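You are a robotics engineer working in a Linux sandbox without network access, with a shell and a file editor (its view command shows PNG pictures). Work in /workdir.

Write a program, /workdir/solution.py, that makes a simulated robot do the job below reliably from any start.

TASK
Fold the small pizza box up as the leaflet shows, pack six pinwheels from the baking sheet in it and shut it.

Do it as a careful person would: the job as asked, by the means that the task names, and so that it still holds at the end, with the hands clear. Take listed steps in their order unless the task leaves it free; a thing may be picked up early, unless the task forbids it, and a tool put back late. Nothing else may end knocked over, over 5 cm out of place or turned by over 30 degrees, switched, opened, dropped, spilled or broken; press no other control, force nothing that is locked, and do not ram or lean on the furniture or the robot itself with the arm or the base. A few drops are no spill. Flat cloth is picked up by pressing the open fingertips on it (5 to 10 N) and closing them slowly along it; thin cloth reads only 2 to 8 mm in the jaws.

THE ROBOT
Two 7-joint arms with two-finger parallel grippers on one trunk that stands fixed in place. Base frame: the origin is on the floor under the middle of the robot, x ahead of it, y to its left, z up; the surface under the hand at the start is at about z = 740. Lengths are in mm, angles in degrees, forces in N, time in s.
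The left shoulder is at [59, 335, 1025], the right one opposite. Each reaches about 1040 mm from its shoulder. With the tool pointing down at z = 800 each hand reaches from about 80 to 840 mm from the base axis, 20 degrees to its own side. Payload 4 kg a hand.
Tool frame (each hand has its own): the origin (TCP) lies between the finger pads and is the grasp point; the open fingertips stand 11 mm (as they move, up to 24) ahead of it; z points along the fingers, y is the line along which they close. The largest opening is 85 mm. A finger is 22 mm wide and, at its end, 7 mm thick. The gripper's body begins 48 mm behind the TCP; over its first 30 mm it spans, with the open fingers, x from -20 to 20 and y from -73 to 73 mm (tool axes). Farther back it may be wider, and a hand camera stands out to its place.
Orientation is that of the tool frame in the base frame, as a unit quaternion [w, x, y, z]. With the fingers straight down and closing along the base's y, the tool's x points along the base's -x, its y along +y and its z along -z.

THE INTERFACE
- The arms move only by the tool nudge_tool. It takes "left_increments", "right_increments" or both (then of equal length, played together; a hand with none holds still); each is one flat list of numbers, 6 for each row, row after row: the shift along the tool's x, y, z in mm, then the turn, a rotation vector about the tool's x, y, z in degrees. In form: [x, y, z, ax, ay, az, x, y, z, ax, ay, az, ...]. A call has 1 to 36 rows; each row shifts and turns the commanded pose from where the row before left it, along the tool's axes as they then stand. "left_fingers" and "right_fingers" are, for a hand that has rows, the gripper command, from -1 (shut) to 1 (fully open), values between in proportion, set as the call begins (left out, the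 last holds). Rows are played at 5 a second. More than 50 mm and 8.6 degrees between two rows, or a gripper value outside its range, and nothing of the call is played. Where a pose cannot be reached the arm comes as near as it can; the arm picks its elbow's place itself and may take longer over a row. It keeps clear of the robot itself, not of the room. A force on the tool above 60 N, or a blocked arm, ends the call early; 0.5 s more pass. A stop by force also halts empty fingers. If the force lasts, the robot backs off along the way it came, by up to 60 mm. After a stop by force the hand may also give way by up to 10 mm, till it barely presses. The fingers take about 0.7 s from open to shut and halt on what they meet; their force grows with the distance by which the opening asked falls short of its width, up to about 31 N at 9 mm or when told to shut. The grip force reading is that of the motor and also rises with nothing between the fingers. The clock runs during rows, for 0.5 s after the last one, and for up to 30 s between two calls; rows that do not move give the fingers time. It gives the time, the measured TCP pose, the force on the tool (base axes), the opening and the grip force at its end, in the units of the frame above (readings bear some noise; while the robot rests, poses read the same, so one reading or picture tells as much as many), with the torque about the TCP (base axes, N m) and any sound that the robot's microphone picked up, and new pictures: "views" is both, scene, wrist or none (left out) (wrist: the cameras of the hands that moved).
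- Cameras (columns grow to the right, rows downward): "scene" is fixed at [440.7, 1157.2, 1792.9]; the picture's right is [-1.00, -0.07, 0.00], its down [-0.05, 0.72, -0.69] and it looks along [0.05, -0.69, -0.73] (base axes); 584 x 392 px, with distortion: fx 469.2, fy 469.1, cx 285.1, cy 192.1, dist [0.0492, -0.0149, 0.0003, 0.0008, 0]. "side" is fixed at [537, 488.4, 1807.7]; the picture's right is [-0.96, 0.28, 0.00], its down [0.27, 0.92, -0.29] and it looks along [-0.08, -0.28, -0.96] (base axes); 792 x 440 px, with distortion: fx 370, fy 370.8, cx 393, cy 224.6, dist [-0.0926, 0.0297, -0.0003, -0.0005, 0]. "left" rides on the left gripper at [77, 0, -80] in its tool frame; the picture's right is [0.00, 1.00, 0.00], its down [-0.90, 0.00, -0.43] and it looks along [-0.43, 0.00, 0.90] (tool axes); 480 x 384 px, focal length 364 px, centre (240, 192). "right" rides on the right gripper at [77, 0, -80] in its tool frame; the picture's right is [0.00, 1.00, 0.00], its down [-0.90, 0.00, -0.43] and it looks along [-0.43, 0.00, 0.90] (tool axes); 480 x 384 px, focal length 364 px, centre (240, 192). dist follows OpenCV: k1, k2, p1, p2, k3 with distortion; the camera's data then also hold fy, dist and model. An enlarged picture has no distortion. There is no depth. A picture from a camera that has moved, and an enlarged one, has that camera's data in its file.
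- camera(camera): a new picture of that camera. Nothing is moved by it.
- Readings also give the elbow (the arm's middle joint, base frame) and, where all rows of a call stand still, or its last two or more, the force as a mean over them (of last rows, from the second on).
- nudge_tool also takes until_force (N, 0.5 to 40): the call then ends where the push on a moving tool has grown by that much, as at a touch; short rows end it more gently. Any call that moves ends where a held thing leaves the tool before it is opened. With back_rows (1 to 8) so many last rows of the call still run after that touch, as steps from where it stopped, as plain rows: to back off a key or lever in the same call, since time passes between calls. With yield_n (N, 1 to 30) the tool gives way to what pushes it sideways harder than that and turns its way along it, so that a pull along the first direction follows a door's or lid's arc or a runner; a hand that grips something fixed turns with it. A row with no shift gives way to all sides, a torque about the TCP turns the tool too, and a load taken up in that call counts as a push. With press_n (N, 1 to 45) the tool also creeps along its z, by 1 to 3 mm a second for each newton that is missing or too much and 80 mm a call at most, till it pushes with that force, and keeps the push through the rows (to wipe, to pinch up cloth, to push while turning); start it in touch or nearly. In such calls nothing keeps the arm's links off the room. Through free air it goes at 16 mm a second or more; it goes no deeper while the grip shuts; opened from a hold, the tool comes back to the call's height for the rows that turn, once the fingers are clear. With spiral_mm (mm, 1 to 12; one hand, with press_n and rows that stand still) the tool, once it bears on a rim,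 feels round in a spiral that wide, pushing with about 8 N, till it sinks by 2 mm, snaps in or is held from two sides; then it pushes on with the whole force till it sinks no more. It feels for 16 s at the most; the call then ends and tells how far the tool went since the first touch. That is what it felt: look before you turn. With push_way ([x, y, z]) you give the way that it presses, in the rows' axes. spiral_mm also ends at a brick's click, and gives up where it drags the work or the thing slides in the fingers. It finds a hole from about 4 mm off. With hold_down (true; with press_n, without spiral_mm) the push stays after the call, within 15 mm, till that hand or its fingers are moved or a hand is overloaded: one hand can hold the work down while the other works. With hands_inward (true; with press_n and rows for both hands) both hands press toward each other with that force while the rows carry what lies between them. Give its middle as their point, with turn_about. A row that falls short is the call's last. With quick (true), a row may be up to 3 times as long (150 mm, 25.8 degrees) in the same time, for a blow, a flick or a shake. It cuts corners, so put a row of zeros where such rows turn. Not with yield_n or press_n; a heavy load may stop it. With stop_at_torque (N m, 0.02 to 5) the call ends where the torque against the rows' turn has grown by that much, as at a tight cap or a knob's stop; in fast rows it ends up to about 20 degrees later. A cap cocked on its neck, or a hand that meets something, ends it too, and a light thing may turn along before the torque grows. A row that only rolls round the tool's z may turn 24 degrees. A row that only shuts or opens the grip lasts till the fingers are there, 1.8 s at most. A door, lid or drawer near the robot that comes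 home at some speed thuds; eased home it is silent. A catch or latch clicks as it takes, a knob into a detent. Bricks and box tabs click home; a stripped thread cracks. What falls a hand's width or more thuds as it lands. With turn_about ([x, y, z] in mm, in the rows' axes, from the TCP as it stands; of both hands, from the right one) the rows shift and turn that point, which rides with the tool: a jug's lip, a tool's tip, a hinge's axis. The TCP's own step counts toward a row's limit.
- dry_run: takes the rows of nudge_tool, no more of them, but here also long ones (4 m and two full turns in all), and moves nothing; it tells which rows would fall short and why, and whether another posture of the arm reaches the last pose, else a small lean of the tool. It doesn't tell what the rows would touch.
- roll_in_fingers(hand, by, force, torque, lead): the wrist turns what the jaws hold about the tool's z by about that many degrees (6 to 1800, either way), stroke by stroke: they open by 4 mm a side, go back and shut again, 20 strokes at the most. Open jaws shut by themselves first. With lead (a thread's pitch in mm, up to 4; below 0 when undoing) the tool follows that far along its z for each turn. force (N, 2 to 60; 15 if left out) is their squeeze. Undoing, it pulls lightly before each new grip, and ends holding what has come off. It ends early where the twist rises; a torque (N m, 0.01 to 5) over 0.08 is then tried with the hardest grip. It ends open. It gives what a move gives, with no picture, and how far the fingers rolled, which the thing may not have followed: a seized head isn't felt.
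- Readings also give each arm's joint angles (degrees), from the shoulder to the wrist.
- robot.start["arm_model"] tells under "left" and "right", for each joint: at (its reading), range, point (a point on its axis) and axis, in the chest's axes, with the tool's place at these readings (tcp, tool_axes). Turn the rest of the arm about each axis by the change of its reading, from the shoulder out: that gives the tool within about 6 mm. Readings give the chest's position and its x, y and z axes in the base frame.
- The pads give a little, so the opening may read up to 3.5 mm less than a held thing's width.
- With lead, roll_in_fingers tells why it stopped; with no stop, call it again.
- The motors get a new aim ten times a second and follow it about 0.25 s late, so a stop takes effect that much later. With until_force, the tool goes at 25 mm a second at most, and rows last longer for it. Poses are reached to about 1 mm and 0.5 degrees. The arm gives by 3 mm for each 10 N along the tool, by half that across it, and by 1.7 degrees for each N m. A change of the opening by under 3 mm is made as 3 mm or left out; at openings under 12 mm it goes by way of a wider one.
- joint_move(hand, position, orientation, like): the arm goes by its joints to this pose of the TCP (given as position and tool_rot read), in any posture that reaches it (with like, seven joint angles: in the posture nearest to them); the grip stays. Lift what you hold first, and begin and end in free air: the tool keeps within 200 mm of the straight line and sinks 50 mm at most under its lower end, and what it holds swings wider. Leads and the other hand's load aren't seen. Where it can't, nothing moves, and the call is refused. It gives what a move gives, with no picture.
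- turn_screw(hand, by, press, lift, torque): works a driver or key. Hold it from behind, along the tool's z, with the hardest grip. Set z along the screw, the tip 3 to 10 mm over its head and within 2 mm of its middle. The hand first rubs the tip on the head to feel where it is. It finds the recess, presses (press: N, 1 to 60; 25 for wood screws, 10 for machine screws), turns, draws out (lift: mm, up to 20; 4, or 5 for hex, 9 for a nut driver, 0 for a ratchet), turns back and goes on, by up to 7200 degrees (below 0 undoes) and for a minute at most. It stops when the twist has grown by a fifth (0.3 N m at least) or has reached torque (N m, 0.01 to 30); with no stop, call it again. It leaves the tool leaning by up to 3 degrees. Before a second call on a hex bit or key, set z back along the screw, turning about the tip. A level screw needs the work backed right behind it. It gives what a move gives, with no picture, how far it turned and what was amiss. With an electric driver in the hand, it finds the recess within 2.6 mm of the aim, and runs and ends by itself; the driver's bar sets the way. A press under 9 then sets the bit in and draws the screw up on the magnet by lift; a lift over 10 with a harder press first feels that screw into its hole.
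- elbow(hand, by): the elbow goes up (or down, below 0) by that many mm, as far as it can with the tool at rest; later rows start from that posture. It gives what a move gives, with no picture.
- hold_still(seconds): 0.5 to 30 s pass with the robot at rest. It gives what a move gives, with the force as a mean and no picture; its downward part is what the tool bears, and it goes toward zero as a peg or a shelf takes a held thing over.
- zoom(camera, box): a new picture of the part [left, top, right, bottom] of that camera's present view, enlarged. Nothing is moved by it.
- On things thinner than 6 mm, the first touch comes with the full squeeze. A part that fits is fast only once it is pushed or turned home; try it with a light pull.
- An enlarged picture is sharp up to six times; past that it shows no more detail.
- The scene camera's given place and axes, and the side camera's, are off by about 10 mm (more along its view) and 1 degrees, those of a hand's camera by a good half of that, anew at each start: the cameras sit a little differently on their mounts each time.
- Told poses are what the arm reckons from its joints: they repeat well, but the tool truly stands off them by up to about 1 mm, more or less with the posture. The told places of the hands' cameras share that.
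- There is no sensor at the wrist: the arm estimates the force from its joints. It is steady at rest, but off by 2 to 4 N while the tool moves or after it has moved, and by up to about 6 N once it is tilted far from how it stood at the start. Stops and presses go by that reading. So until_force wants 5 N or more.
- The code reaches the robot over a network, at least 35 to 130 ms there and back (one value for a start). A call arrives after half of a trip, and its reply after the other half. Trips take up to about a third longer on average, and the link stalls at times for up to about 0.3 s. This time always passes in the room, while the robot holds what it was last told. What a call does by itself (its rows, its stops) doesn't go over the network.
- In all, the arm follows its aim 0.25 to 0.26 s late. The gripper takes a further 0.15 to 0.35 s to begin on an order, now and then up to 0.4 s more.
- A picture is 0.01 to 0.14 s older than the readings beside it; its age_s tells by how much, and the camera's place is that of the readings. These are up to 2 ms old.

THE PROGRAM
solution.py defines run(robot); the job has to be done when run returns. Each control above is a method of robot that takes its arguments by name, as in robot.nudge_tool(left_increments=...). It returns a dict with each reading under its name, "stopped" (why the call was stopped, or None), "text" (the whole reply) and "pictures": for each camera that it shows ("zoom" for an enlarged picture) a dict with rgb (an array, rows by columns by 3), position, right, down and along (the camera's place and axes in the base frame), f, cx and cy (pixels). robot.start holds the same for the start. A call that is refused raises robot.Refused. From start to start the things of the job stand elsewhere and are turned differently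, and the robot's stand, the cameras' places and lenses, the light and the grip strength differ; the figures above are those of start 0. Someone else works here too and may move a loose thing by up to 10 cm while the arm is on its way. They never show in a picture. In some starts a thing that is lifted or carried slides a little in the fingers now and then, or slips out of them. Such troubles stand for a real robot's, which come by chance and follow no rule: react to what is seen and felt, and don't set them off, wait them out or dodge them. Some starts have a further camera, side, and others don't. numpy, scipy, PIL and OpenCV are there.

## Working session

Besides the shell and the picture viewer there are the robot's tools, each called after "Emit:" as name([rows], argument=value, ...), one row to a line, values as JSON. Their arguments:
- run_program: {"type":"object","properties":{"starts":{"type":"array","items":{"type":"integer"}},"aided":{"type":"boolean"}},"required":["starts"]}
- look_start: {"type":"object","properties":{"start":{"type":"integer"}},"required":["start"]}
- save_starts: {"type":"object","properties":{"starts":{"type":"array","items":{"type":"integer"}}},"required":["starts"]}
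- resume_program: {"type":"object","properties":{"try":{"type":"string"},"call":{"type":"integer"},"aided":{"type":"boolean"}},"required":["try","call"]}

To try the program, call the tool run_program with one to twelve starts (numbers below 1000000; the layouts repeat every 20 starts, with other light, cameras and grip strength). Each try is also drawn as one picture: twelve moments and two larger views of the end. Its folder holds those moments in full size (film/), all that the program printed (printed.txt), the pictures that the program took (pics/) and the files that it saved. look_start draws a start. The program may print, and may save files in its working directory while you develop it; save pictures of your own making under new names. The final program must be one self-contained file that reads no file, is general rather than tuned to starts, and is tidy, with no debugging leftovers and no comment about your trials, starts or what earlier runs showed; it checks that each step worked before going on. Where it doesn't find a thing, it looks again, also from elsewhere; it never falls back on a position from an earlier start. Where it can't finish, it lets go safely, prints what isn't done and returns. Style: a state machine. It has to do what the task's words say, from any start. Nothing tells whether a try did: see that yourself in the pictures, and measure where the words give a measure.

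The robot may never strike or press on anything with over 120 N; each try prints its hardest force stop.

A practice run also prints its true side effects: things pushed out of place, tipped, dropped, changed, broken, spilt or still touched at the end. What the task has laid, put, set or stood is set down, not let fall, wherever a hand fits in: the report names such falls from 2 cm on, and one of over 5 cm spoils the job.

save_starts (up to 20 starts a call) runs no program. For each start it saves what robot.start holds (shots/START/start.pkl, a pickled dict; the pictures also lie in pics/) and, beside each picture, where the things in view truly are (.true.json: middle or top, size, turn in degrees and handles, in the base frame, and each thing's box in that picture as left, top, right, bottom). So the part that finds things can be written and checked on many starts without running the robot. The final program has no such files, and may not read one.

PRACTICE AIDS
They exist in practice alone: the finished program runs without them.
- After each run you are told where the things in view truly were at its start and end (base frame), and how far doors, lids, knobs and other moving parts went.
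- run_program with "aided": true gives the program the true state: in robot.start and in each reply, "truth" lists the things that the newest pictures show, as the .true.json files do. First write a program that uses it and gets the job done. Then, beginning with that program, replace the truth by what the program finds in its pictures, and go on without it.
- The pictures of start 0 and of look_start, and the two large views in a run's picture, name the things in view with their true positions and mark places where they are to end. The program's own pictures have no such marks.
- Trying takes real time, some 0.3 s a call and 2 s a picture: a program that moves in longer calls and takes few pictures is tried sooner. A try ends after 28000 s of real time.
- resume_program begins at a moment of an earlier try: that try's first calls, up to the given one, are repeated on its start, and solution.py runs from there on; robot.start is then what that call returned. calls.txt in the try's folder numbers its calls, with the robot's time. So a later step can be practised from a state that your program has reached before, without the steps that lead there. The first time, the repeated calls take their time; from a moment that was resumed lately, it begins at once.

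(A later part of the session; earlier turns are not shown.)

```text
truly, at the start (base frame, mm): small pizza box middle [397.0, 183.0, 741.0], turned -15.0 degrees; pinwheel middle [413.0, -204.0, 755.0], turned -120.0 degrees; small pizza box inside top [398.0, 184.0, 743.0], turned -15.0 degrees; pinwheel middle [347.0, -159.0, 755.0], turned 35.0 degrees; pinwheel middle [480.0, -249.0, 755.0], turned 101.0 degrees; pinwheel middle [391.0, -95.0, 755.0], turned 154.0 degrees; pinwheel middle [457.0, -139.0, 755.0], turned 47.0 degrees; pinwheel middle [523.0, -184.0, 755.0], turned 157.0 degrees; small pizza box right side middle [515.0, 152.0, 741.0], turned to 0.0 degrees (shut 90.0, open 0.0); small pizza box right front ear middle [482.0, 29.0, 741.0], turned to -0.0 degrees (shut 90.0, open 0.0); small pizza box right back ear middle [546.0, 274.0, 741.0], turned to 0.0 degrees (shut 90.0, open 0.0); pizza box leaflet middle [768.0, 178.0, 873.0], turned -85.0 degrees; baking sheet middle [435.0, -172.0, 744.0], turned 56.0 degrees; small pizza box front wall middle [365.0, 60.0, 741.0], turned to -0.0 degrees (shut 90.0, open 0.0); small pizza box back wall middle [429.0, 305.0, 741.0], turned to -0.0 degrees (shut 90.0, open 0.0); small pizza box wall top middle [358.0, 34.0, 741.0], turned to -0.0 degrees (shut 90.0, open 0.0)
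truly, at the end (base frame, mm): small pizza box middle [437.0, 114.0, 741.0], turned -2.0 degrees; pinwheel middle [494.0, 150.0, 754.0], turned 154.0 degrees; small pizza box inside top [438.0, 115.0, 743.0], turned -2.0 degrees; pinwheel middle [438.0, 153.0, 754.0], turned 47.0 degrees; pinwheel middle [383.0, 155.0, 754.0], turned 35.0 degrees; pinwheel middle [489.0, 81.0, 754.0], turned 156.0 degrees; pinwheel middle [436.0, 84.0, 754.0], turned -120.0 degrees; pinwheel middle [381.0, 86.0, 754.0], turned 100.0 degrees; baking sheet middle [435.0, -172.0, 744.0], turned 56.0 degrees; small pizza box wall top middle [434.0, 15.0, 791.0], turned to 87.4 degrees (shut 90.0, open 0.0); small pizza box front wall middle [434.0, 12.0, 766.0], turned to 89.4 degrees (shut 90.0, open 0.0); small pizza box inner wall middle [434.0, 19.0, 767.0], turned to 91.8 degrees (shut 90.0, open 0.0); small pizza box left front ear middle [366.0, 18.0, 766.0], turned to 89.6 degrees (shut 90.0, open 0.0); small pizza box lid flap middle [434.0, 22.0, 764.0], turned to 88.5 degrees (shut 90.0, open 0.0); small pizza box right front ear middle [501.0, 13.0, 766.0], turned to 89.6 degrees (shut 90.0, open 0.0); small pizza box back wall middle [441.0, 215.0, 766.0], turned to 90.2 degrees (shut 90.0, open 0.0)
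truly, parts that move: small pizza box right side turns from 90 (shut) to 0 (open) degrees: 0 at the start, 0 to 140 on the way, 89.3 at the end; small pizza box right front ear turns from 90 (shut) to 0 (open) degrees: -0 at the start, -11.3 to 136.2 on the way, 89.6 at the end; small pizza box right back ear turns from 90 (shut) to 0 (open) degrees: 0 at the start, -11.3 to 150.5 on the way, 89.7 at the end; small pizza box front wall turns from 90 (shut) to 0 (open) degrees: -0 at the start, -0.1 to 90.6 on the way, 89.4 at the end; small pizza box back wall turns from 90 (shut) to 0 (open) degrees: -0 at the start, -0 to 90.5 on the way, 90.2 at the end; small pizza box wall top turns from 90 (shut) to 0 (open) degrees: -0 at the start, -0 to 100.2 on the way, 87.4 at the end; small pizza box inner wall turns from 90 (shut) to 0 (open) degrees: 0 at the start, -0.3 to 113.1 on the way, 91.8 at the end; small pizza box left front ear turns from 90 (shut) to 0 (open) degrees: -0 at the start, -19.1 to 134.1 on the way, 89.6 at the end
The box is folded, packed with six pinwheels and shut.

start 65394: the program ran to its end; ended at 1037 s after 601 calls; force stops 0; side effects: none; picture: runs/097_start65394/film.png
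truly, at the start (base frame, mm): small pizza box middle [420.0, 247.0, 741.0], turned 2.0 degrees; pinwheel middle [505.0, -125.0, 755.0], turned 83.0 degrees; small pizza box inside top [420.0, 249.0, 743.0], turned 2.0 degrees; pinwheel middle [426.0, -109.0, 755.0], turned -57.0 degrees; pinwheel middle [568.0, -217.0, 755.0], turned -4.0 degrees; pinwheel middle [489.0, -201.0, 755.0], turned -111.0 degrees; pinwheel middle [411.0, -185.0, 755.0], turned 0.0 degrees; pinwheel middle [583.0, -140.0, 755.0], turned -122.0 degrees; small pizza box right front ear middle [546.0, 125.0, 741.0], turned to -0.0 degrees (shut 90.0, open 0.0); small pizza box right side middle [541.0, 252.0, 741.0], turned to 0.0 degrees (shut 90.0, open 0.0); small pizza box front wall middle [425.0, 121.0, 741.0], turned to -0.0 degrees (shut 90.0, open 0.0); small pizza box wall top middle [426.0, 93.0, 741.0], turned to -0.0 degrees (shut 90.0, open 0.0); small pizza box inner wall middle [428.0, 66.0, 741.0], turned to 0.0 degrees (shut 90.0, open 0.0); pizza box leaflet middle [726.0, 262.0, 873.0], turned -101.0 degrees; baking sheet middle [497.0, -163.0, 744.0], turned -101.0 degrees; small pizza box left front ear middle [304.0, 115.0, 741.0], turned to -0.0 degrees (shut 90.0, open 0.0)
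truly, at the end (base frame, mm): small pizza box middle [407.0, 136.0, 741.0], turned -3.0 degrees; pinwheel middle [462.0, 169.0, 754.0], turned -56.0 degrees; small pizza box inside top [407.0, 137.0, 743.0], turned -3.0 degrees; pinwheel middle [406.0, 173.0, 754.0], turned 83.0 degrees; pinwheel middle [352.0, 176.0, 754.0], turned -122.0 degrees; pinwheel middle [458.0, 100.0, 754.0], turned -2.0 degrees; pinwheel middle [402.0, 104.0, 754.0], turned -111.0 degrees; pinwheel middle [346.0, 107.0, 754.0], turned -3.0 degrees; baking sheet middle [497.0, -163.0, 744.0], turned -101.0 degrees; small pizza box wall top middle [401.0, 37.0, 791.0], turned to 88.7 degrees (shut 90.0, open 0.0); small pizza box front wall middle [401.0, 34.0, 766.0], turned to 89.4 degrees (shut 90.0, open 0.0); small pizza box inner wall middle [402.0, 41.0, 767.0], turned to 90.4 degrees (shut 90.0, open 0.0); small pizza box left front ear middle [334.0, 41.0, 766.0], turned to 89.6 degrees (shut 90.0, open 0.0); small pizza box lid flap middle [402.0, 45.0, 764.0], turned to 88.4 degrees (shut 90.0, open 0.0); small pizza box right front ear middle [469.0, 34.0, 766.0], turned to 89.6 degrees (shut 90.0, open 0.0); small pizza box back wall middle [412.0, 237.0, 766.0], turned to 89.9 degrees (shut 90.0, open 0.0)
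truly, parts that move: small pizza box right front ear turns from 90 (shut) to 0 (open) degrees: -0 at the start, -14.6 to 135.4 on the way, 89.6 at the end; small pizza box right side turns from 90 (shut) to 0 (open) degrees: 0 at the start, 0 to 141.5 on the way, 89.3 at the end; small pizza box front wall turns from 90 (shut) to 0 (open) degrees: -0 at the start, -0.1 to 90.6 on the way, 89.4 at the end; small pizza box wall top turns from 90 (shut) to 0 (open) degrees: -0 at the start, -0 to 99.2 on the way, 88.7 at the end; small pizza box inner wall turns from 90 (shut) to 0 (open) degrees: 0 at the start, -0.3 to 108.2 on the way, 90.4 at the end; small pizza box left front ear turns from 90 (shut) to 0 (open) degrees: -0 at the start, -14.5 to 136.8 on the way, 89.6 at the end; small pizza box right back ear turns from 90 (shut) to 0 (open) degrees: 0 at the start, -14.5 to 149.9 on the way, 89.6 at the end; small pizza box left side turns from 90 (shut) to 0 (open) degrees: 0 at the start, 0 to 141.5 on the way, 89.4 at the end
The box is folded, packed with six pinwheels and shut.

start 76615: the program ran to its end; ended at 1106 s after 634 calls; force stops 0; side effects: none; picture: runs/097_start76615/film.png
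truly, at the start (base frame, mm): small pizza box middle [395.0, 308.0, 741.0], turned -28.0 degrees; pinwheel middle [453.0, -199.0, 755.0], turned 94.0 degrees; small pizza box inside top [396.0, 309.0, 743.0], turned -28.0 degrees; pinwheel middle [567.0, -62.0, 755.0], turned -145.0 degrees; pinwheel middle [526.0, -166.0, 755.0], turned -62.0 degrees; pinwheel middle [421.0, -128.0, 755.0], turned -148.0 degrees; pinwheel middle [599.0, -133.0, 755.0], turned 159.0 degrees; pinwheel middle [494.0, -95.0, 755.0], turned 105.0 degrees; baking sheet middle [510.0, -130.0, 744.0], turned 114.0 degrees; small pizza box right front ear middle [441.0, 138.0, 741.0], turned to -0.0 degrees (shut 90.0, open 0.0); small pizza box front wall middle [335.0, 197.0, 741.0], turned to -0.0 degrees (shut 90.0, open 0.0); small pizza box wall top middle [322.0, 172.0, 741.0], turned to -0.0 degrees (shut 90.0, open 0.0); small pizza box right side middle [502.0, 250.0, 741.0], turned to 0.0 degrees (shut 90.0, open 0.0); small pizza box inner wall middle [309.0, 148.0, 741.0], turned to 0.0 degrees (shut 90.0, open 0.0); small pizza box left front ear middle [228.0, 253.0, 741.0], turned to -0.0 degrees (shut 90.0, open 0.0); small pizza box right back ear middle [561.0, 361.0, 741.0], turned to 0.0 degrees (shut 90.0, open 0.0)
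truly, at the end (base frame, mm): small pizza box middle [448.0, 119.0, 741.0], turned -4.0 degrees; pinwheel middle [506.0, 153.0, 754.0], turned -144.0 degrees; small pizza box inside top [449.0, 121.0, 743.0], turned -4.0 degrees; pinwheel middle [449.0, 157.0, 754.0], turned 105.0 degrees; pinwheel middle [395.0, 163.0, 754.0], turned 159.0 degrees; pinwheel middle [501.0, 85.0, 754.0], turned -62.0 degrees; pinwheel middle [447.0, 89.0, 754.0], turned -148.0 degrees; pinwheel middle [391.0, 91.0, 754.0], turned 95.0 degrees; baking sheet middle [510.0, -130.0, 744.0], turned 114.0 degrees; small pizza box wall top middle [442.0, 21.0, 791.0], turned to 89.3 degrees (shut 90.0, open 0.0); small pizza box front wall middle [442.0, 17.0, 766.0], turned to 89.4 degrees (shut 90.0, open 0.0); small pizza box inner wall middle [442.0, 24.0, 767.0], turned to 89.9 degrees (shut 90.0, open 0.0); small pizza box left front ear middle [375.0, 25.0, 766.0], turned to 89.6 degrees (shut 90.0, open 0.0); small pizza box lid flap middle [443.0, 28.0, 765.0], turned to 88.6 degrees (shut 90.0, open 0.0); small pizza box right front ear middle [509.0, 16.0, 766.0], turned to 89.6 degrees (shut 90.0, open 0.0); small pizza box back wall middle [455.0, 220.0, 766.0], turned to 90.1 degrees (shut 90.0, open 0.0)
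truly, parts that move: small pizza box right front ear turns from 90 (shut) to 0 (open) degrees: -0 at the start, -14 to 136.5 on the way, 89.6 at the end; small pizza box front wall turns from 90 (shut) to 0 (open) degrees: -0 at the start, -0.1 to 90.6 on the way, 89.4 at the end; small pizza box wall top turns from 90 (shut) to 0 (open) degrees: -0 at the start, -0 to 98.2 on the way, 89.3 at the end; small pizza box right side turns from 90 (shut) to 0 (open) degrees: 0 at the start, 0 to 141.2 on the way, 89.4 at the end; small pizza box inner wall turns from 90 (shut) to 0 (open) degrees: 0 at the start, 0 to 109.4 on the way, 89.9 at the end; small pizza box left front ear turns from 90 (shut) to 0 (open) degrees: -0 at the start, -12.3 to 137.7 on the way, 89.6 at the end; small pizza box right back ear turns from 90 (shut) to 0 (open) degrees: 0 at the start, -14 to 147.9 on the way, 89.6 at the end; small pizza box left side turns from 90 (shut) to 0 (open) degrees: 0 at the start, 0 to 140.4 on the way, 89.3 at the end
The box is folded, packed with six pinwheels and shut.

start 87836: the program ran to its end; ended at 1043 s after 618 calls; force stops 0; side effects: none; picture: runs/097_start87836/film.png
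truly, at the start (base frame, mm): small pizza box middle [396.0, 260.0, 741.0], turned 13.0 degrees; pinwheel middle [541.0, -99.0, 755.0], turned 34.0 degrees; small pizza box inside top [396.0, 261.0, 743.0], turned 13.0 degrees; pinwheel middle [434.0, -69.0, 755.0], turned -49.0 degrees; pinwheel middle [501.0, -30.0, 755.0], turned -105.0 degrees; pinwheel middle [514.0, -208.0, 755.0], turned -52.0 degrees; pinwheel middle [474.0, -138.0, 755.0], turned -160.0 degrees; pinwheel middle [581.0, -169.0, 755.0], turned -171.0 degrees; small pizza box right front ear middle [543.0, 163.0, 741.0], turned to -0.0 degrees (shut 90.0, open 0.0); small pizza box front wall middle [425.0, 137.0, 741.0], turned to -0.0 degrees (shut 90.0, open 0.0); small pizza box wall top middle [431.0, 109.0, 741.0], turned to -0.0 degrees (shut 90.0, open 0.0); small pizza box inner wall middle [438.0, 83.0, 741.0], turned to 0.0 degrees (shut 90.0, open 0.0); small pizza box right side middle [514.0, 287.0, 741.0], turned to 0.0 degrees (shut 90.0, open 0.0); baking sheet middle [508.0, -119.0, 744.0], turned -150.0 degrees; pizza box leaflet middle [711.0, 352.0, 873.0], turned -90.0 degrees; small pizza box left front ear middle [307.0, 108.0, 741.0], turned to -0.0 degrees (shut 90.0, open 0.0)
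truly, at the end (base frame, mm): small pizza box middle [423.0, 149.0, 741.0], turned 1.0 degrees; pinwheel middle [476.0, 189.0, 754.0], turned -106.0 degrees; small pizza box inside top [423.0, 150.0, 743.0], turned 1.0 degrees; pinwheel middle [420.0, 188.0, 754.0], turned -50.0 degrees; pinwheel middle [366.0, 187.0, 754.0], turned 33.0 degrees; pinwheel middle [479.0, 120.0, 754.0], turned -159.0 degrees; pinwheel middle [424.0, 120.0, 754.0], turned -171.0 degrees; pinwheel middle [366.0, 117.0, 754.0], turned -52.0 degrees; baking sheet middle [508.0, -119.0, 744.0], turned -150.0 degrees; small pizza box wall top middle [425.0, 50.0, 791.0], turned to 87.5 degrees (shut 90.0, open 0.0); small pizza box front wall middle [425.0, 47.0, 766.0], turned to 89.4 degrees (shut 90.0, open 0.0); small pizza box inner wall middle [425.0, 54.0, 767.0], turned to 91.6 degrees (shut 90.0, open 0.0); small pizza box left front ear middle [358.0, 49.0, 766.0], turned to 89.6 degrees (shut 90.0, open 0.0); small pizza box lid flap middle [425.0, 57.0, 765.0], turned to 88.9 degrees (shut 90.0, open 0.0); small pizza box right front ear middle [493.0, 52.0, 766.0], turned to 89.6 degrees (shut 90.0, open 0.0); small pizza box back wall middle [420.0, 250.0, 766.0], turned to 90.3 degrees (shut 90.0, open 0.0)
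truly, parts that move: small pizza box right front ear turns from 90 (shut) to 0 (open) degrees: -0 at the start, -10.9 to 135.9 on the way, 89.6 at the end; small pizza box front wall turns from 90 (shut) to 0 (open) degrees: -0 at the start, -0.1 to 90.6 on the way, 89.4 at the end; small pizza box wall top turns from 90 (shut) to 0 (open) degrees: -0 at the start, -0 to 100.3 on the way, 87.5 at the end; small pizza box inner wall turns from 90 (shut) to 0 (open) degrees: 0 at the start, -0.1 to 110.7 on the way, 91.6 at the end; small pizza box right side turns from 90 (shut) to 0 (open) degrees: 0 at the start, 0 to 139.8 on the way, 89.3 at the end; small pizza box left front ear turns from 90 (shut) to 0 (open) degrees: -0 at the start, -16.8 to 135.7 on the way, 89.6 at the end; small pizza box left side turns from 90 (shut) to 0 (open) degrees: 0 at the start, 0 to 142.1 on the way, 89.3 at the end; small pizza box lid turns from 90 (shut) to 0 (open) degrees: 0 at the start, -1.5 to 91.4 on the way, 91.4 at the end
The box is folded, packed with six pinwheels and shut.

start 99057: the program ran to its end; ended at 1076 s after 600 calls; force stops 0; side effects: none; picture: runs/097_start99057/film.png
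truly, at the start (base frame, mm): small pizza box middle [401.0, 255.0, 741.0], turned 2.0 degrees; pinwheel middle [447.0, -149.0, 755.0], turned 122.0 degrees; small pizza box inside top [401.0, 256.0, 743.0], turned 2.0 degrees; pinwheel middle [308.0, -38.0, 755.0], turned 175.0 degrees; pinwheel middle [369.0, -131.0, 755.0], turned -98.0 degrees; pinwheel middle [464.0, -72.0, 755.0], turned 179.0 degrees; pinwheel middle [291.0, -114.0, 755.0], turned 57.0 degrees; pinwheel middle [386.0, -55.0, 755.0], turned 68.0 degrees; small pizza box right front ear middle [526.0, 131.0, 741.0], turned to -0.0 degrees (shut 90.0, open 0.0); small pizza box right side middle [522.0, 259.0, 741.0], turned to 0.0 degrees (shut 90.0, open 0.0); small pizza box front wall middle [405.0, 128.0, 741.0], turned to -0.0 degrees (shut 90.0, open 0.0); pizza box leaflet middle [712.0, 306.0, 873.0], turned -101.0 degrees; small pizza box wall top middle [406.0, 101.0, 741.0], turned to -0.0 degrees (shut 90.0, open 0.0); small pizza box inner wall middle [407.0, 73.0, 741.0], turned to 0.0 degrees (shut 90.0, open 0.0); small pizza box right back ear middle [517.0, 384.0, 741.0], turned to 0.0 degrees (shut 90.0, open 0.0); baking sheet middle [377.0, -93.0, 744.0], turned 78.0 degrees
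truly, at the end (base frame, mm): small pizza box middle [393.0, 127.0, 741.0], turned 3.0 degrees; pinwheel middle [445.0, 167.0, 754.0], turned 68.0 degrees; small pizza box inside top [393.0, 128.0, 743.0], turned 3.0 degrees; pinwheel middle [390.0, 165.0, 754.0], turned 176.0 degrees; pinwheel middle [335.0, 161.0, 754.0], turned 179.0 degrees; pinwheel middle [448.0, 99.0, 754.0], turned 57.0 degrees; pinwheel middle [393.0, 95.0, 754.0], turned -99.0 degrees; pinwheel middle [339.0, 93.0, 754.0], turned 123.0 degrees; baking sheet middle [377.0, -93.0, 744.0], turned 78.0 degrees; small pizza box wall top middle [398.0, 28.0, 791.0], turned to 88.0 degrees (shut 90.0, open 0.0); small pizza box front wall middle [398.0, 25.0, 766.0], turned to 89.4 degrees (shut 90.0, open 0.0); small pizza box left front ear middle [331.0, 25.0, 766.0], turned to 89.6 degrees (shut 90.0, open 0.0); small pizza box inner wall middle [398.0, 32.0, 767.0], turned to 91.2 degrees (shut 90.0, open 0.0); small pizza box lid flap middle [398.0, 35.0, 765.0], turned to 88.9 degrees (shut 90.0, open 0.0); small pizza box right front ear middle [466.0, 32.0, 766.0], turned to 89.6 degrees (shut 90.0, open 0.0); small pizza box back wall middle [388.0, 228.0, 766.0], turned to 90.2 degrees (shut 90.0, open 0.0)
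truly, parts that move: small pizza box right front ear turns from 90 (shut) to 0 (open) degrees: -0 at the start, -16.5 to 135.9 on the way, 89.6 at the end; small pizza box right side turns from 90 (shut) to 0 (open) degrees: 0 at the start, 0 to 142 on the way, 89.2 at the end; small pizza box front wall turns from 90 (shut) to 0 (open) degrees: -0 at the start, -0.1 to 90.6 on the way, 89.4 at the end; small pizza box wall top turns from 90 (shut) to 0 (open) degrees: -0 at the start, -0 to 99.9 on the way, 88 at the end; small pizza box inner wall turns from 90 (shut) to 0 (open) degrees: 0 at the start, -0.8 to 110.6 on the way, 91.2 at the end; small pizza box right back ear turns from 90 (shut) to 0 (open) degrees: 0 at the start, -16.4 to 148.7 on the way, 89.7 at the end; small pizza box back wall turns from 90 (shut) to 0 (open) degrees: -0 at the start, -0 to 90.5 on the way, 90.2 at the end; small pizza box left front ear turns from 90 (shut) to 0 (open) degrees: -0 at the start, -17.2 to 135.1 on the way, 89.6 at the end
The box is folded, packed with six pinwheels and shut.

start 110278: the program ran to its end; ended at 1070 s after 592 calls; force stops 0; side effects: none; picture: runs/097_start110278/film.png
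truly, at the start (base frame, mm): small pizza box middle [377.0, 213.0, 741.0], turned -7.0 degrees; pinwheel middle [490.0, -216.0, 755.0], turned -122.0 degrees; small pizza box inside top [377.0, 214.0, 743.0], turned -7.0 degrees; pinwheel middle [594.0, -175.0, 755.0], turned -133.0 degrees; pinwheel middle [520.0, -144.0, 755.0], turned 71.0 degrees; pinwheel middle [564.0, -247.0, 755.0], turned -15.0 degrees; pinwheel middle [416.0, -185.0, 755.0], turned -12.0 degrees; pinwheel middle [446.0, -113.0, 755.0], turned -68.0 degrees; small pizza box right side middle [497.0, 198.0, 741.0], turned to 0.0 degrees (shut 90.0, open 0.0); small pizza box right front ear middle [482.0, 72.0, 741.0], turned to -0.0 degrees (shut 90.0, open 0.0); small pizza box front wall middle [362.0, 87.0, 741.0], turned to -0.0 degrees (shut 90.0, open 0.0); small pizza box wall top middle [359.0, 59.0, 741.0], turned to -0.0 degrees (shut 90.0, open 0.0); baking sheet middle [505.0, -180.0, 744.0], turned -113.0 degrees; small pizza box inner wall middle [356.0, 32.0, 741.0], turned to 0.0 degrees (shut 90.0, open 0.0); small pizza box right back ear middle [512.0, 323.0, 741.0], turned to 0.0 degrees (shut 90.0, open 0.0); small pizza box back wall middle [392.0, 338.0, 741.0], turned to -0.0 degrees (shut 90.0, open 0.0)
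truly, at the end (base frame, mm): small pizza box middle [430.0, 118.0, 741.0], turned 1.0 degrees; pinwheel middle [486.0, 154.0, 754.0], turned -68.0 degrees; small pizza box inside top [430.0, 120.0, 743.0], turned 1.0 degrees; pinwheel middle [429.0, 156.0, 754.0], turned 72.0 degrees; pinwheel middle [374.0, 155.0, 754.0], turned -133.0 degrees; pinwheel middle [486.0, 86.0, 754.0], turned -11.0 degrees; pinwheel middle [429.0, 85.0, 754.0], turned -123.0 degrees; pinwheel middle [373.0, 86.0, 754.0], turned -15.0 degrees; baking sheet middle [505.0, -180.0, 744.0], turned -113.0 degrees; small pizza box wall top middle [431.0, 19.0, 791.0], turned to 88.5 degrees (shut 90.0, open 0.0); small pizza box front wall middle [431.0, 16.0, 766.0], turned to 89.4 degrees (shut 90.0, open 0.0); small pizza box inner wall middle [431.0, 23.0, 767.0], turned to 90.7 degrees (shut 90.0, open 0.0); small pizza box left front ear middle [363.0, 19.0, 766.0], turned to 89.6 degrees (shut 90.0, open 0.0); small pizza box lid flap middle [431.0, 27.0, 765.0], turned to 88.2 degrees (shut 90.0, open 0.0); small pizza box right front ear middle [498.0, 20.0, 766.0], turned to 89.6 degrees (shut 90.0, open 0.0); small pizza box back wall middle [429.0, 220.0, 766.0], turned to 89.7 degrees (shut 90.0, open 0.0)
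truly, parts that move: small pizza box right side turns from 90 (shut) to 0 (open) degrees: 0 at the start, 0 to 140 on the way, 89.4 at the end; small pizza box right front ear turns from 90 (shut) to 0 (open) degrees: -0 at the start, -11.4 to 136.9 on the way, 89.6 at the end; small pizza box front wall turns from 90 (shut) to 0 (open) degrees: -0 at the start, -0.1 to 90.6 on the way, 89.4 at the end; small pizza box wall top turns from 90 (shut) to 0 (open) degrees: -0 at the start, -0 to 100.4 on the way, 88.5 at the end; small pizza box inner wall turns from 90 (shut) to 0 (open) degrees: 0 at the start, 0 to 110 on the way, 90.7 at the end; small pizza box right back ear turns from 90 (shut) to 0 (open) degrees: 0 at the start, -11.4 to 149.4 on the way, 89.6 at the end; small pizza box back wall turns from 90 (shut) to 0 (open) degrees: -0 at the start, -0 to 90.5 on the way, 89.7 at the end; small pizza box left front ear turns from 90 (shut) to 0 (open) degrees: -0 at the start, -20 to 135.8 on the way, 89.6 at the end
The box is folded, packed with six pinwheels and shut.

start 121499: the program ran to its end; ended at 986 s after 586 calls; force stops 0; side effects: none; picture: runs/097_start121499/film.png
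truly, at the start (base frame, mm): small pizza box middle [440.0, 217.0, 741.0], turned -1.0 degrees; pinwheel middle [506.0, -181.0, 755.0], turned 138.0 degrees; small pizza box inside top [440.0, 219.0, 743.0], turned -1.0 degrees; pinwheel middle [501.0, -103.0, 755.0], turned -165.0 degrees; pinwheel middle [341.0, -113.0, 755.0], turned -169.0 degrees; pinwheel middle [421.0, -108.0, 755.0], turned 84.0 degrees; pinwheel middle [426.0, -186.0, 755.0], turned -82.0 degrees; pinwheel middle [346.0, -191.0, 755.0], turned 73.0 degrees; small pizza box front wall middle [437.0, 91.0, 741.0], turned to -0.0 degrees (shut 90.0, open 0.0); small pizza box wall top middle [437.0, 63.0, 741.0], turned to -0.0 degrees (shut 90.0, open 0.0); small pizza box inner wall middle [436.0, 36.0, 741.0], turned to 0.0 degrees (shut 90.0, open 0.0); baking sheet middle [423.0, -147.0, 744.0], turned 94.0 degrees; small pizza box right front ear middle [558.0, 88.0, 741.0], turned to -0.0 degrees (shut 90.0, open 0.0); small pizza box left front ear middle [316.0, 92.0, 741.0], turned to -0.0 degrees (shut 90.0, open 0.0); small pizza box right side middle [561.0, 215.0, 741.0], turned to 0.0 degrees (shut 90.0, open 0.0); small pizza box left side middle [318.0, 219.0, 741.0], turned to 0.0 degrees (shut 90.0, open 0.0)
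truly, at the end (base frame, mm): small pizza box middle [431.0, 116.0, 741.0], turned 0.0 degrees; pinwheel middle [484.0, 155.0, 754.0], turned 85.0 degrees; small pizza box inside top [431.0, 118.0, 743.0], turned 0.0 degrees; pinwheel middle [431.0, 156.0, 754.0], turned -168.0 degrees; pinwheel middle [374.0, 156.0, 754.0], turned -134.0 degrees; pinwheel middle [486.0, 87.0, 754.0], turned 139.0 degrees; pinwheel middle [429.0, 87.0, 754.0], turned -81.0 degrees; pinwheel middle [376.0, 86.0, 754.0], turned 74.0 degrees; baking sheet middle [423.0, -147.0, 744.0], turned 94.0 degrees; small pizza box wall top middle [432.0, 18.0, 791.0], turned to 87.8 degrees (shut 90.0, open 0.0); small pizza box front wall middle [432.0, 14.0, 766.0], turned to 89.4 degrees (shut 90.0, open 0.0); small pizza box inner wall middle [432.0, 22.0, 767.0], turned to 91.3 degrees (shut 90.0, open 0.0); small pizza box left front ear middle [364.0, 18.0, 766.0], turned to 89.6 degrees (shut 90.0, open 0.0); small pizza box lid flap middle [432.0, 25.0, 765.0], turned to 88.6 degrees (shut 90.0, open 0.0); small pizza box right front ear middle [499.0, 18.0, 766.0], turned to 89.6 degrees (shut 90.0, open 0.0); small pizza box back wall middle [431.0, 218.0, 766.0], turned to 90.0 degrees (shut 90.0, open 0.0)
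truly, parts that move: small pizza box front wall turns from 90 (shut) to 0 (open) degrees: -0 at the start, -0.1 to 90.6 on the way, 89.4 at the end; small pizza box wall top turns from 90 (shut) to 0 (open) degrees: -0 at the start, -0 to 100.3 on the way, 87.8 at the end; small pizza box inner wall turns from 90 (shut) to 0 (open) degrees: 0 at the start, -0.1 to 111.4 on the way, 91.3 at the end; small pizza box right front ear turns from 90 (shut) to 0 (open) degrees: -0 at the start, -14.2 to 137.1 on the way, 89.6 at the end; small pizza box left front ear turns from 90 (shut) to 0 (open) degrees: -0 at the start, -20.7 to 136 on the way, 89.6 at the end; small pizza box right side turns from 90 (shut) to 0 (open) degrees: 0 at the start, 0 to 141.4 on the way, 89.1 at the end; small pizza box left side turns from 90 (shut) to 0 (open) degrees: 0 at the start, 0 to 143.5 on the way, 89.4 at the end; small pizza box back wall turns from 90 (shut) to 0 (open) degrees: -0 at the start, -0 to 90.5 on the way, 90 at the end
The box is folded, packed with six pinwheels and shut.

start 132702: the program ran to its end; ended at 1078 s after 621 calls; force stops 0; side effects: none; picture: runs/097_start132702/film.png
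truly, at the start (base frame, mm): small pizza box middle [546.0, 216.0, 741.0], turned 30.0 degrees; pinwheel middle [683.0, -251.0, 755.0], turned -59.0 degrees; small pizza box inside top [545.0, 218.0, 743.0], turned 30.0 degrees; pinwheel middle [724.0, -147.0, 755.0], turned 27.0 degrees; pinwheel middle [693.0, -73.0, 755.0], turned -112.0 degrees; pinwheel middle [652.0, -177.0, 755.0], turned -167.0 degrees; pinwheel middle [621.0, -104.0, 755.0], turned -56.0 degrees; pinwheel middle [755.0, -220.0, 755.0], turned -178.0 degrees; small pizza box left side middle [441.0, 156.0, 741.0], turned to 0.0 degrees (shut 90.0, open 0.0); baking sheet middle [688.0, -162.0, 744.0], turned -157.0 degrees; small pizza box left back ear middle [379.0, 266.0, 741.0], turned to 0.0 degrees (shut 90.0, open 0.0); small pizza box left front ear middle [504.0, 46.0, 741.0], turned to 0.0 degrees (shut 90.0, open 0.0); small pizza box front wall middle [609.0, 106.0, 741.0], turned to -0.0 degrees (shut 90.0, open 0.0); small pizza box back wall middle [484.0, 326.0, 741.0], turned to -0.0 degrees (shut 90.0, open 0.0); small pizza box wall top middle [622.0, 82.0, 741.0], turned to -0.0 degrees (shut 90.0, open 0.0); small pizza box inner wall middle [636.0, 58.0, 741.0], turned to -0.0 degrees (shut 90.0, open 0.0)
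truly, at the end (base frame, mm): small pizza box middle [559.0, 121.0, 741.0], turned -2.0 degrees; pinwheel middle [618.0, 159.0, 754.0], turned -165.0 degrees; small pizza box inside top [559.0, 123.0, 743.0], turned -2.0 degrees; pinwheel middle [560.0, 158.0, 754.0], turned -111.0 degrees; pinwheel middle [505.0, 161.0, 754.0], turned -55.0 degrees; pinwheel middle [612.0, 89.0, 754.0], turned 26.0 degrees; pinwheel middle [556.0, 91.0, 754.0], turned -178.0 degrees; pinwheel middle [502.0, 92.0, 754.0], turned -58.0 degrees; baking sheet middle [688.0, -162.0, 744.0], turned -157.0 degrees; small pizza box wall top middle [556.0, 22.0, 791.0], turned to 87.6 degrees (shut 90.0, open 0.0); small pizza box front wall middle [555.0, 19.0, 766.0], turned to 89.4 degrees (shut 90.0, open 0.0); small pizza box inner wall middle [556.0, 26.0, 767.0], turned to 91.5 degrees (shut 90.0, open 0.0); small pizza box left front ear middle [488.0, 25.0, 766.0], turned to 89.6 degrees (shut 90.0, open 0.0); small pizza box lid flap middle [556.0, 30.0, 764.0], turned to 88.2 degrees (shut 90.0, open 0.0); small pizza box right front ear middle [623.0, 20.0, 766.0], turned to 89.6 degrees (shut 90.0, open 0.0); small pizza box back wall middle [563.0, 222.0, 766.0], turned to 89.9 degrees (shut 90.0, open 0.0)
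truly, parts that move: small pizza box left side turns from 90 (shut) to 0 (open) degrees: 0 at the start, 0 to 141.6 on the way, 89.4 at the end; small pizza box left back ear turns from 90 (shut) to 0 (open) degrees: 0 at the start, -14.7 to 143.5 on the way, 89.6 at the end; small pizza box left front ear turns from 90 (shut) to 0 (open) degrees: 0 at the start, -14.8 to 136.5 on the way, 89.6 at the end; small pizza box front wall turns from 90 (shut) to 0 (open) degrees: -0 at the start, -0.1 to 90.6 on the way, 89.4 at the end; small pizza box back wall turns from 90 (shut) to 0 (open) degrees: -0 at the start, -0 to 90.5 on the way, 89.9 at the end; small pizza box wall top turns from 90 (shut) to 0 (open) degrees: -0 at the start, -0 to 100.7 on the way, 87.6 at the end; small pizza box inner wall turns from 90 (shut) to 0 (open) degrees: -0 at the start, -1 to 111.6 on the way, 91.5 at the end; small pizza box right side turns from 90 (shut) to 0 (open) degrees: 0 at the start, 0 to 139.7 on the way, 89.4 at the end
The box is folded, packed with six pinwheels and shut.

start 143925: the program ran to its end; ended at 1068 s after 592 calls; force stops 0; side effects: none; picture: runs/097_start143925/film.png
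truly, at the start (base frame, mm): small pizza box middle [393.0, 239.0, 741.0], turned 10.0 degrees; pinwheel middle [494.0, -196.0, 755.0], turned -129.0 degrees; small pizza box inside top [393.0, 240.0, 743.0], turned 10.0 degrees; pinwheel middle [664.0, -143.0, 755.0], turned 178.0 degrees; pinwheel middle [548.0, -253.0, 755.0], turned 113.0 degrees; pinwheel middle [610.0, -86.0, 755.0], turned -126.0 degrees; pinwheel middle [552.0, -141.0, 755.0], turned 124.0 degrees; pinwheel middle [606.0, -198.0, 755.0], turned -43.0 degrees; small pizza box right front ear middle [535.0, 134.0, 741.0], turned to -0.0 degrees (shut 90.0, open 0.0); small pizza box right side middle [513.0, 260.0, 741.0], turned to 0.0 degrees (shut 90.0, open 0.0); small pizza box front wall middle [415.0, 114.0, 741.0], turned to -0.0 degrees (shut 90.0, open 0.0); small pizza box wall top middle [420.0, 87.0, 741.0], turned to -0.0 degrees (shut 90.0, open 0.0); small pizza box inner wall middle [425.0, 60.0, 741.0], turned to 0.0 degrees (shut 90.0, open 0.0); pizza box leaflet middle [764.0, 281.0, 873.0], turned -87.0 degrees; small pizza box right back ear middle [490.0, 384.0, 741.0], turned to 0.0 degrees (shut 90.0, open 0.0); baking sheet middle [579.0, -170.0, 744.0], turned 133.0 degrees
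truly, at the end (base frame, mm): small pizza box middle [468.0, 119.0, 741.0], turned 1.0 degrees; pinwheel middle [524.0, 160.0, 754.0], turned 125.0 degrees; small pizza box inside top [468.0, 120.0, 743.0], turned 1.0 degrees; pinwheel middle [467.0, 159.0, 754.0], turned -126.0 degrees; pinwheel middle [413.0, 159.0, 754.0], turned 179.0 degrees; pinwheel middle [524.0, 91.0, 754.0], turned -129.0 degrees; pinwheel middle [468.0, 90.0, 754.0], turned -43.0 degrees; pinwheel middle [412.0, 89.0, 754.0], turned 112.0 degrees; baking sheet middle [579.0, -170.0, 744.0], turned 133.0 degrees; small pizza box wall top middle [469.0, 20.0, 791.0], turned to 88.0 degrees (shut 90.0, open 0.0); small pizza box front wall middle [469.0, 17.0, 766.0], turned to 89.4 degrees (shut 90.0, open 0.0); small pizza box inner wall middle [469.0, 24.0, 767.0], turned to 91.2 degrees (shut 90.0, open 0.0); small pizza box left front ear middle [401.0, 19.0, 766.0], turned to 89.6 degrees (shut 90.0, open 0.0); small pizza box lid flap middle [469.0, 28.0, 765.0], turned to 87.5 degrees (shut 90.0, open 0.0); small pizza box right front ear middle [536.0, 21.0, 766.0], turned to 89.6 degrees (shut 90.0, open 0.0); small pizza box back wall middle [467.0, 220.0, 766.0], turned to 89.1 degrees (shut 90.0, open 0.0)
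truly, parts that move: small pizza box right front ear turns from 90 (shut) to 0 (open) degrees: -0 at the start, -12 to 134.2 on the way, 89.6 at the end; small pizza box right side turns from 90 (shut) to 0 (open) degrees: 0 at the start, 0 to 140.3 on the way, 89.4 at the end; small pizza box front wall turns from 90 (shut) to 0 (open) degrees: -0 at the start, -0.1 to 90.6 on the way, 89.4 at the end; small pizza box wall top turns from 90 (shut) to 0 (open) degrees: -0 at the start, -0 to 98.9 on the way, 88 at the end; small pizza box inner wall turns from 90 (shut) to 0 (open) degrees: 0 at the start, 0 to 110.3 on the way, 91.2 at the end; small pizza box right back ear turns from 90 (shut) to 0 (open) degrees: 0 at the start, -12 to 147 on the way, 89.5 at the end; small pizza box back wall turns from 90 (shut) to 0 (open) degrees: -0 at the start, -0 to 89.8 on the way, 89.1 at the end; small pizza box left front ear turns from 90 (shut) to 0 (open) degrees: -0 at the start, -14.4 to 137.8 on the way, 89.6 at the end
The box is folded, packed with six pinwheels and shut.
```

```bash
cd /workdir; python3 - <<'E'
import glob
from PIL import Image, ImageDraw
ds=sorted(glob.glob('runs/097_*'))
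W=Image.new('RGB',(4*400,3*320))
for k,d in enumerate(ds):
    f=sorted(glob.glob(d+'/pics/*_right.png'))[-1]
    im=Image.open(f).convert('RGB').resize((400,320)); ImageDraw.Draw(im).text((5,5),d.split('start')[1],fill=(255,255,0))
    W.paste(im,(k%4*400,k//4*320))
W.save('/tmp/ends.png')
E
for d in runs/097_*; do echo "$d: $(cat $d/printed.txt | tr '\n' '|')"; done; md5sum solution.py /tmp/final_097.py
```

```text
runs/097_start110278: The box is folded, packed with six pinwheels and shut.|
runs/097_start121499: The box is folded, packed with six pinwheels and shut.|
runs/097_start132702: The box is folded, packed with six pinwheels and shut.|
runs/097_start143925: The box is folded, packed with six pinwheels and shut.|
runs/097_start20510: The box is folded, packed with six pinwheels and shut.|
runs/097_start31731: The box is folded, packed with six pinwheels and shut.|
runs/097_start42952: The box is folded, packed with six pinwheels and shut.|
runs/097_start54173: The box is folded, packed with six pinwheels and shut.|
runs/097_start65394: The box is folded, packed with six pinwheels and shut.|
runs/097_start76615: The box is folded, packed with six pinwheels and shut.|
runs/097_start87836: The box is folded, packed with six pinwheels and shut.|
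runs/097_start99057: The box is folded, packed with six pinwheels and shut.|
5faa25319b02aaf00ad7113a3fa9a09e  solution.py
5faa25319b02aaf00ad7113a3fa9a09e  /tmp/final_097.py
```

View /tmp/ends.png

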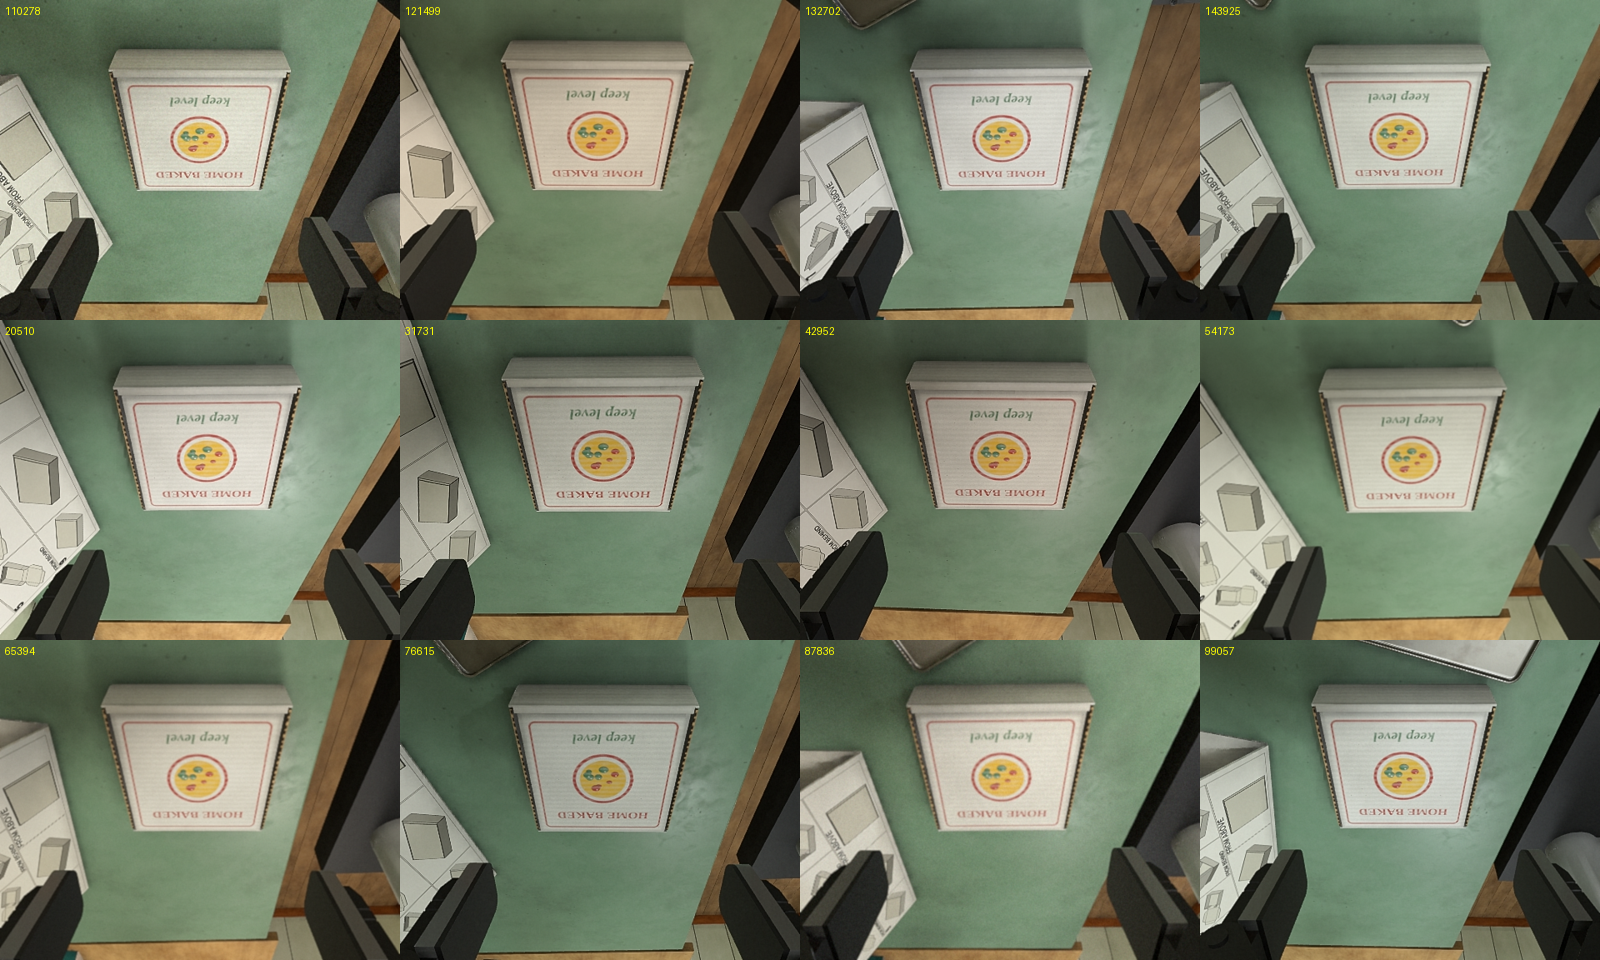

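View /workdir/runs/097_start76615/film.png

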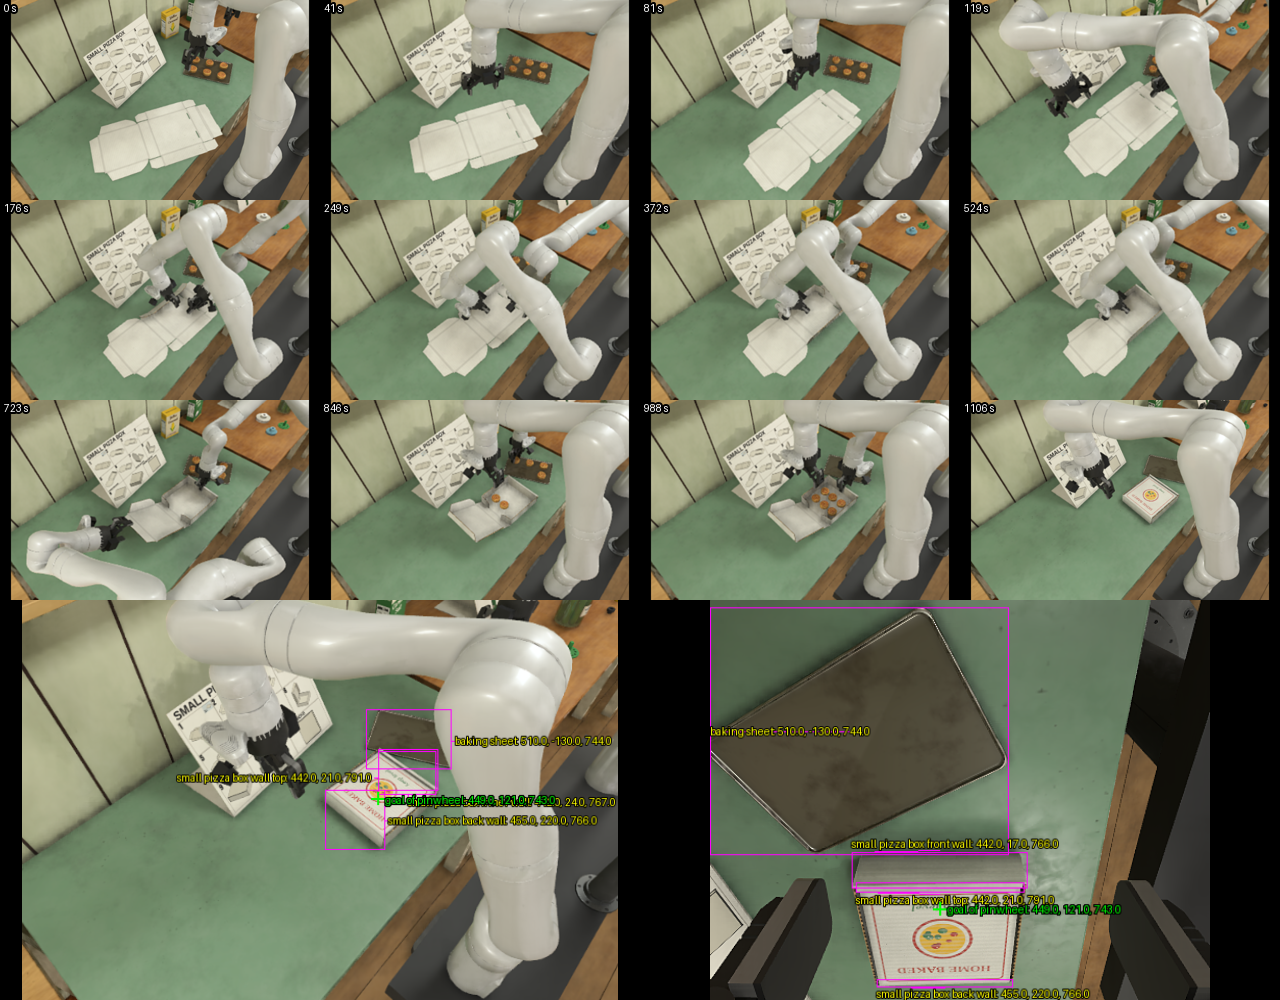

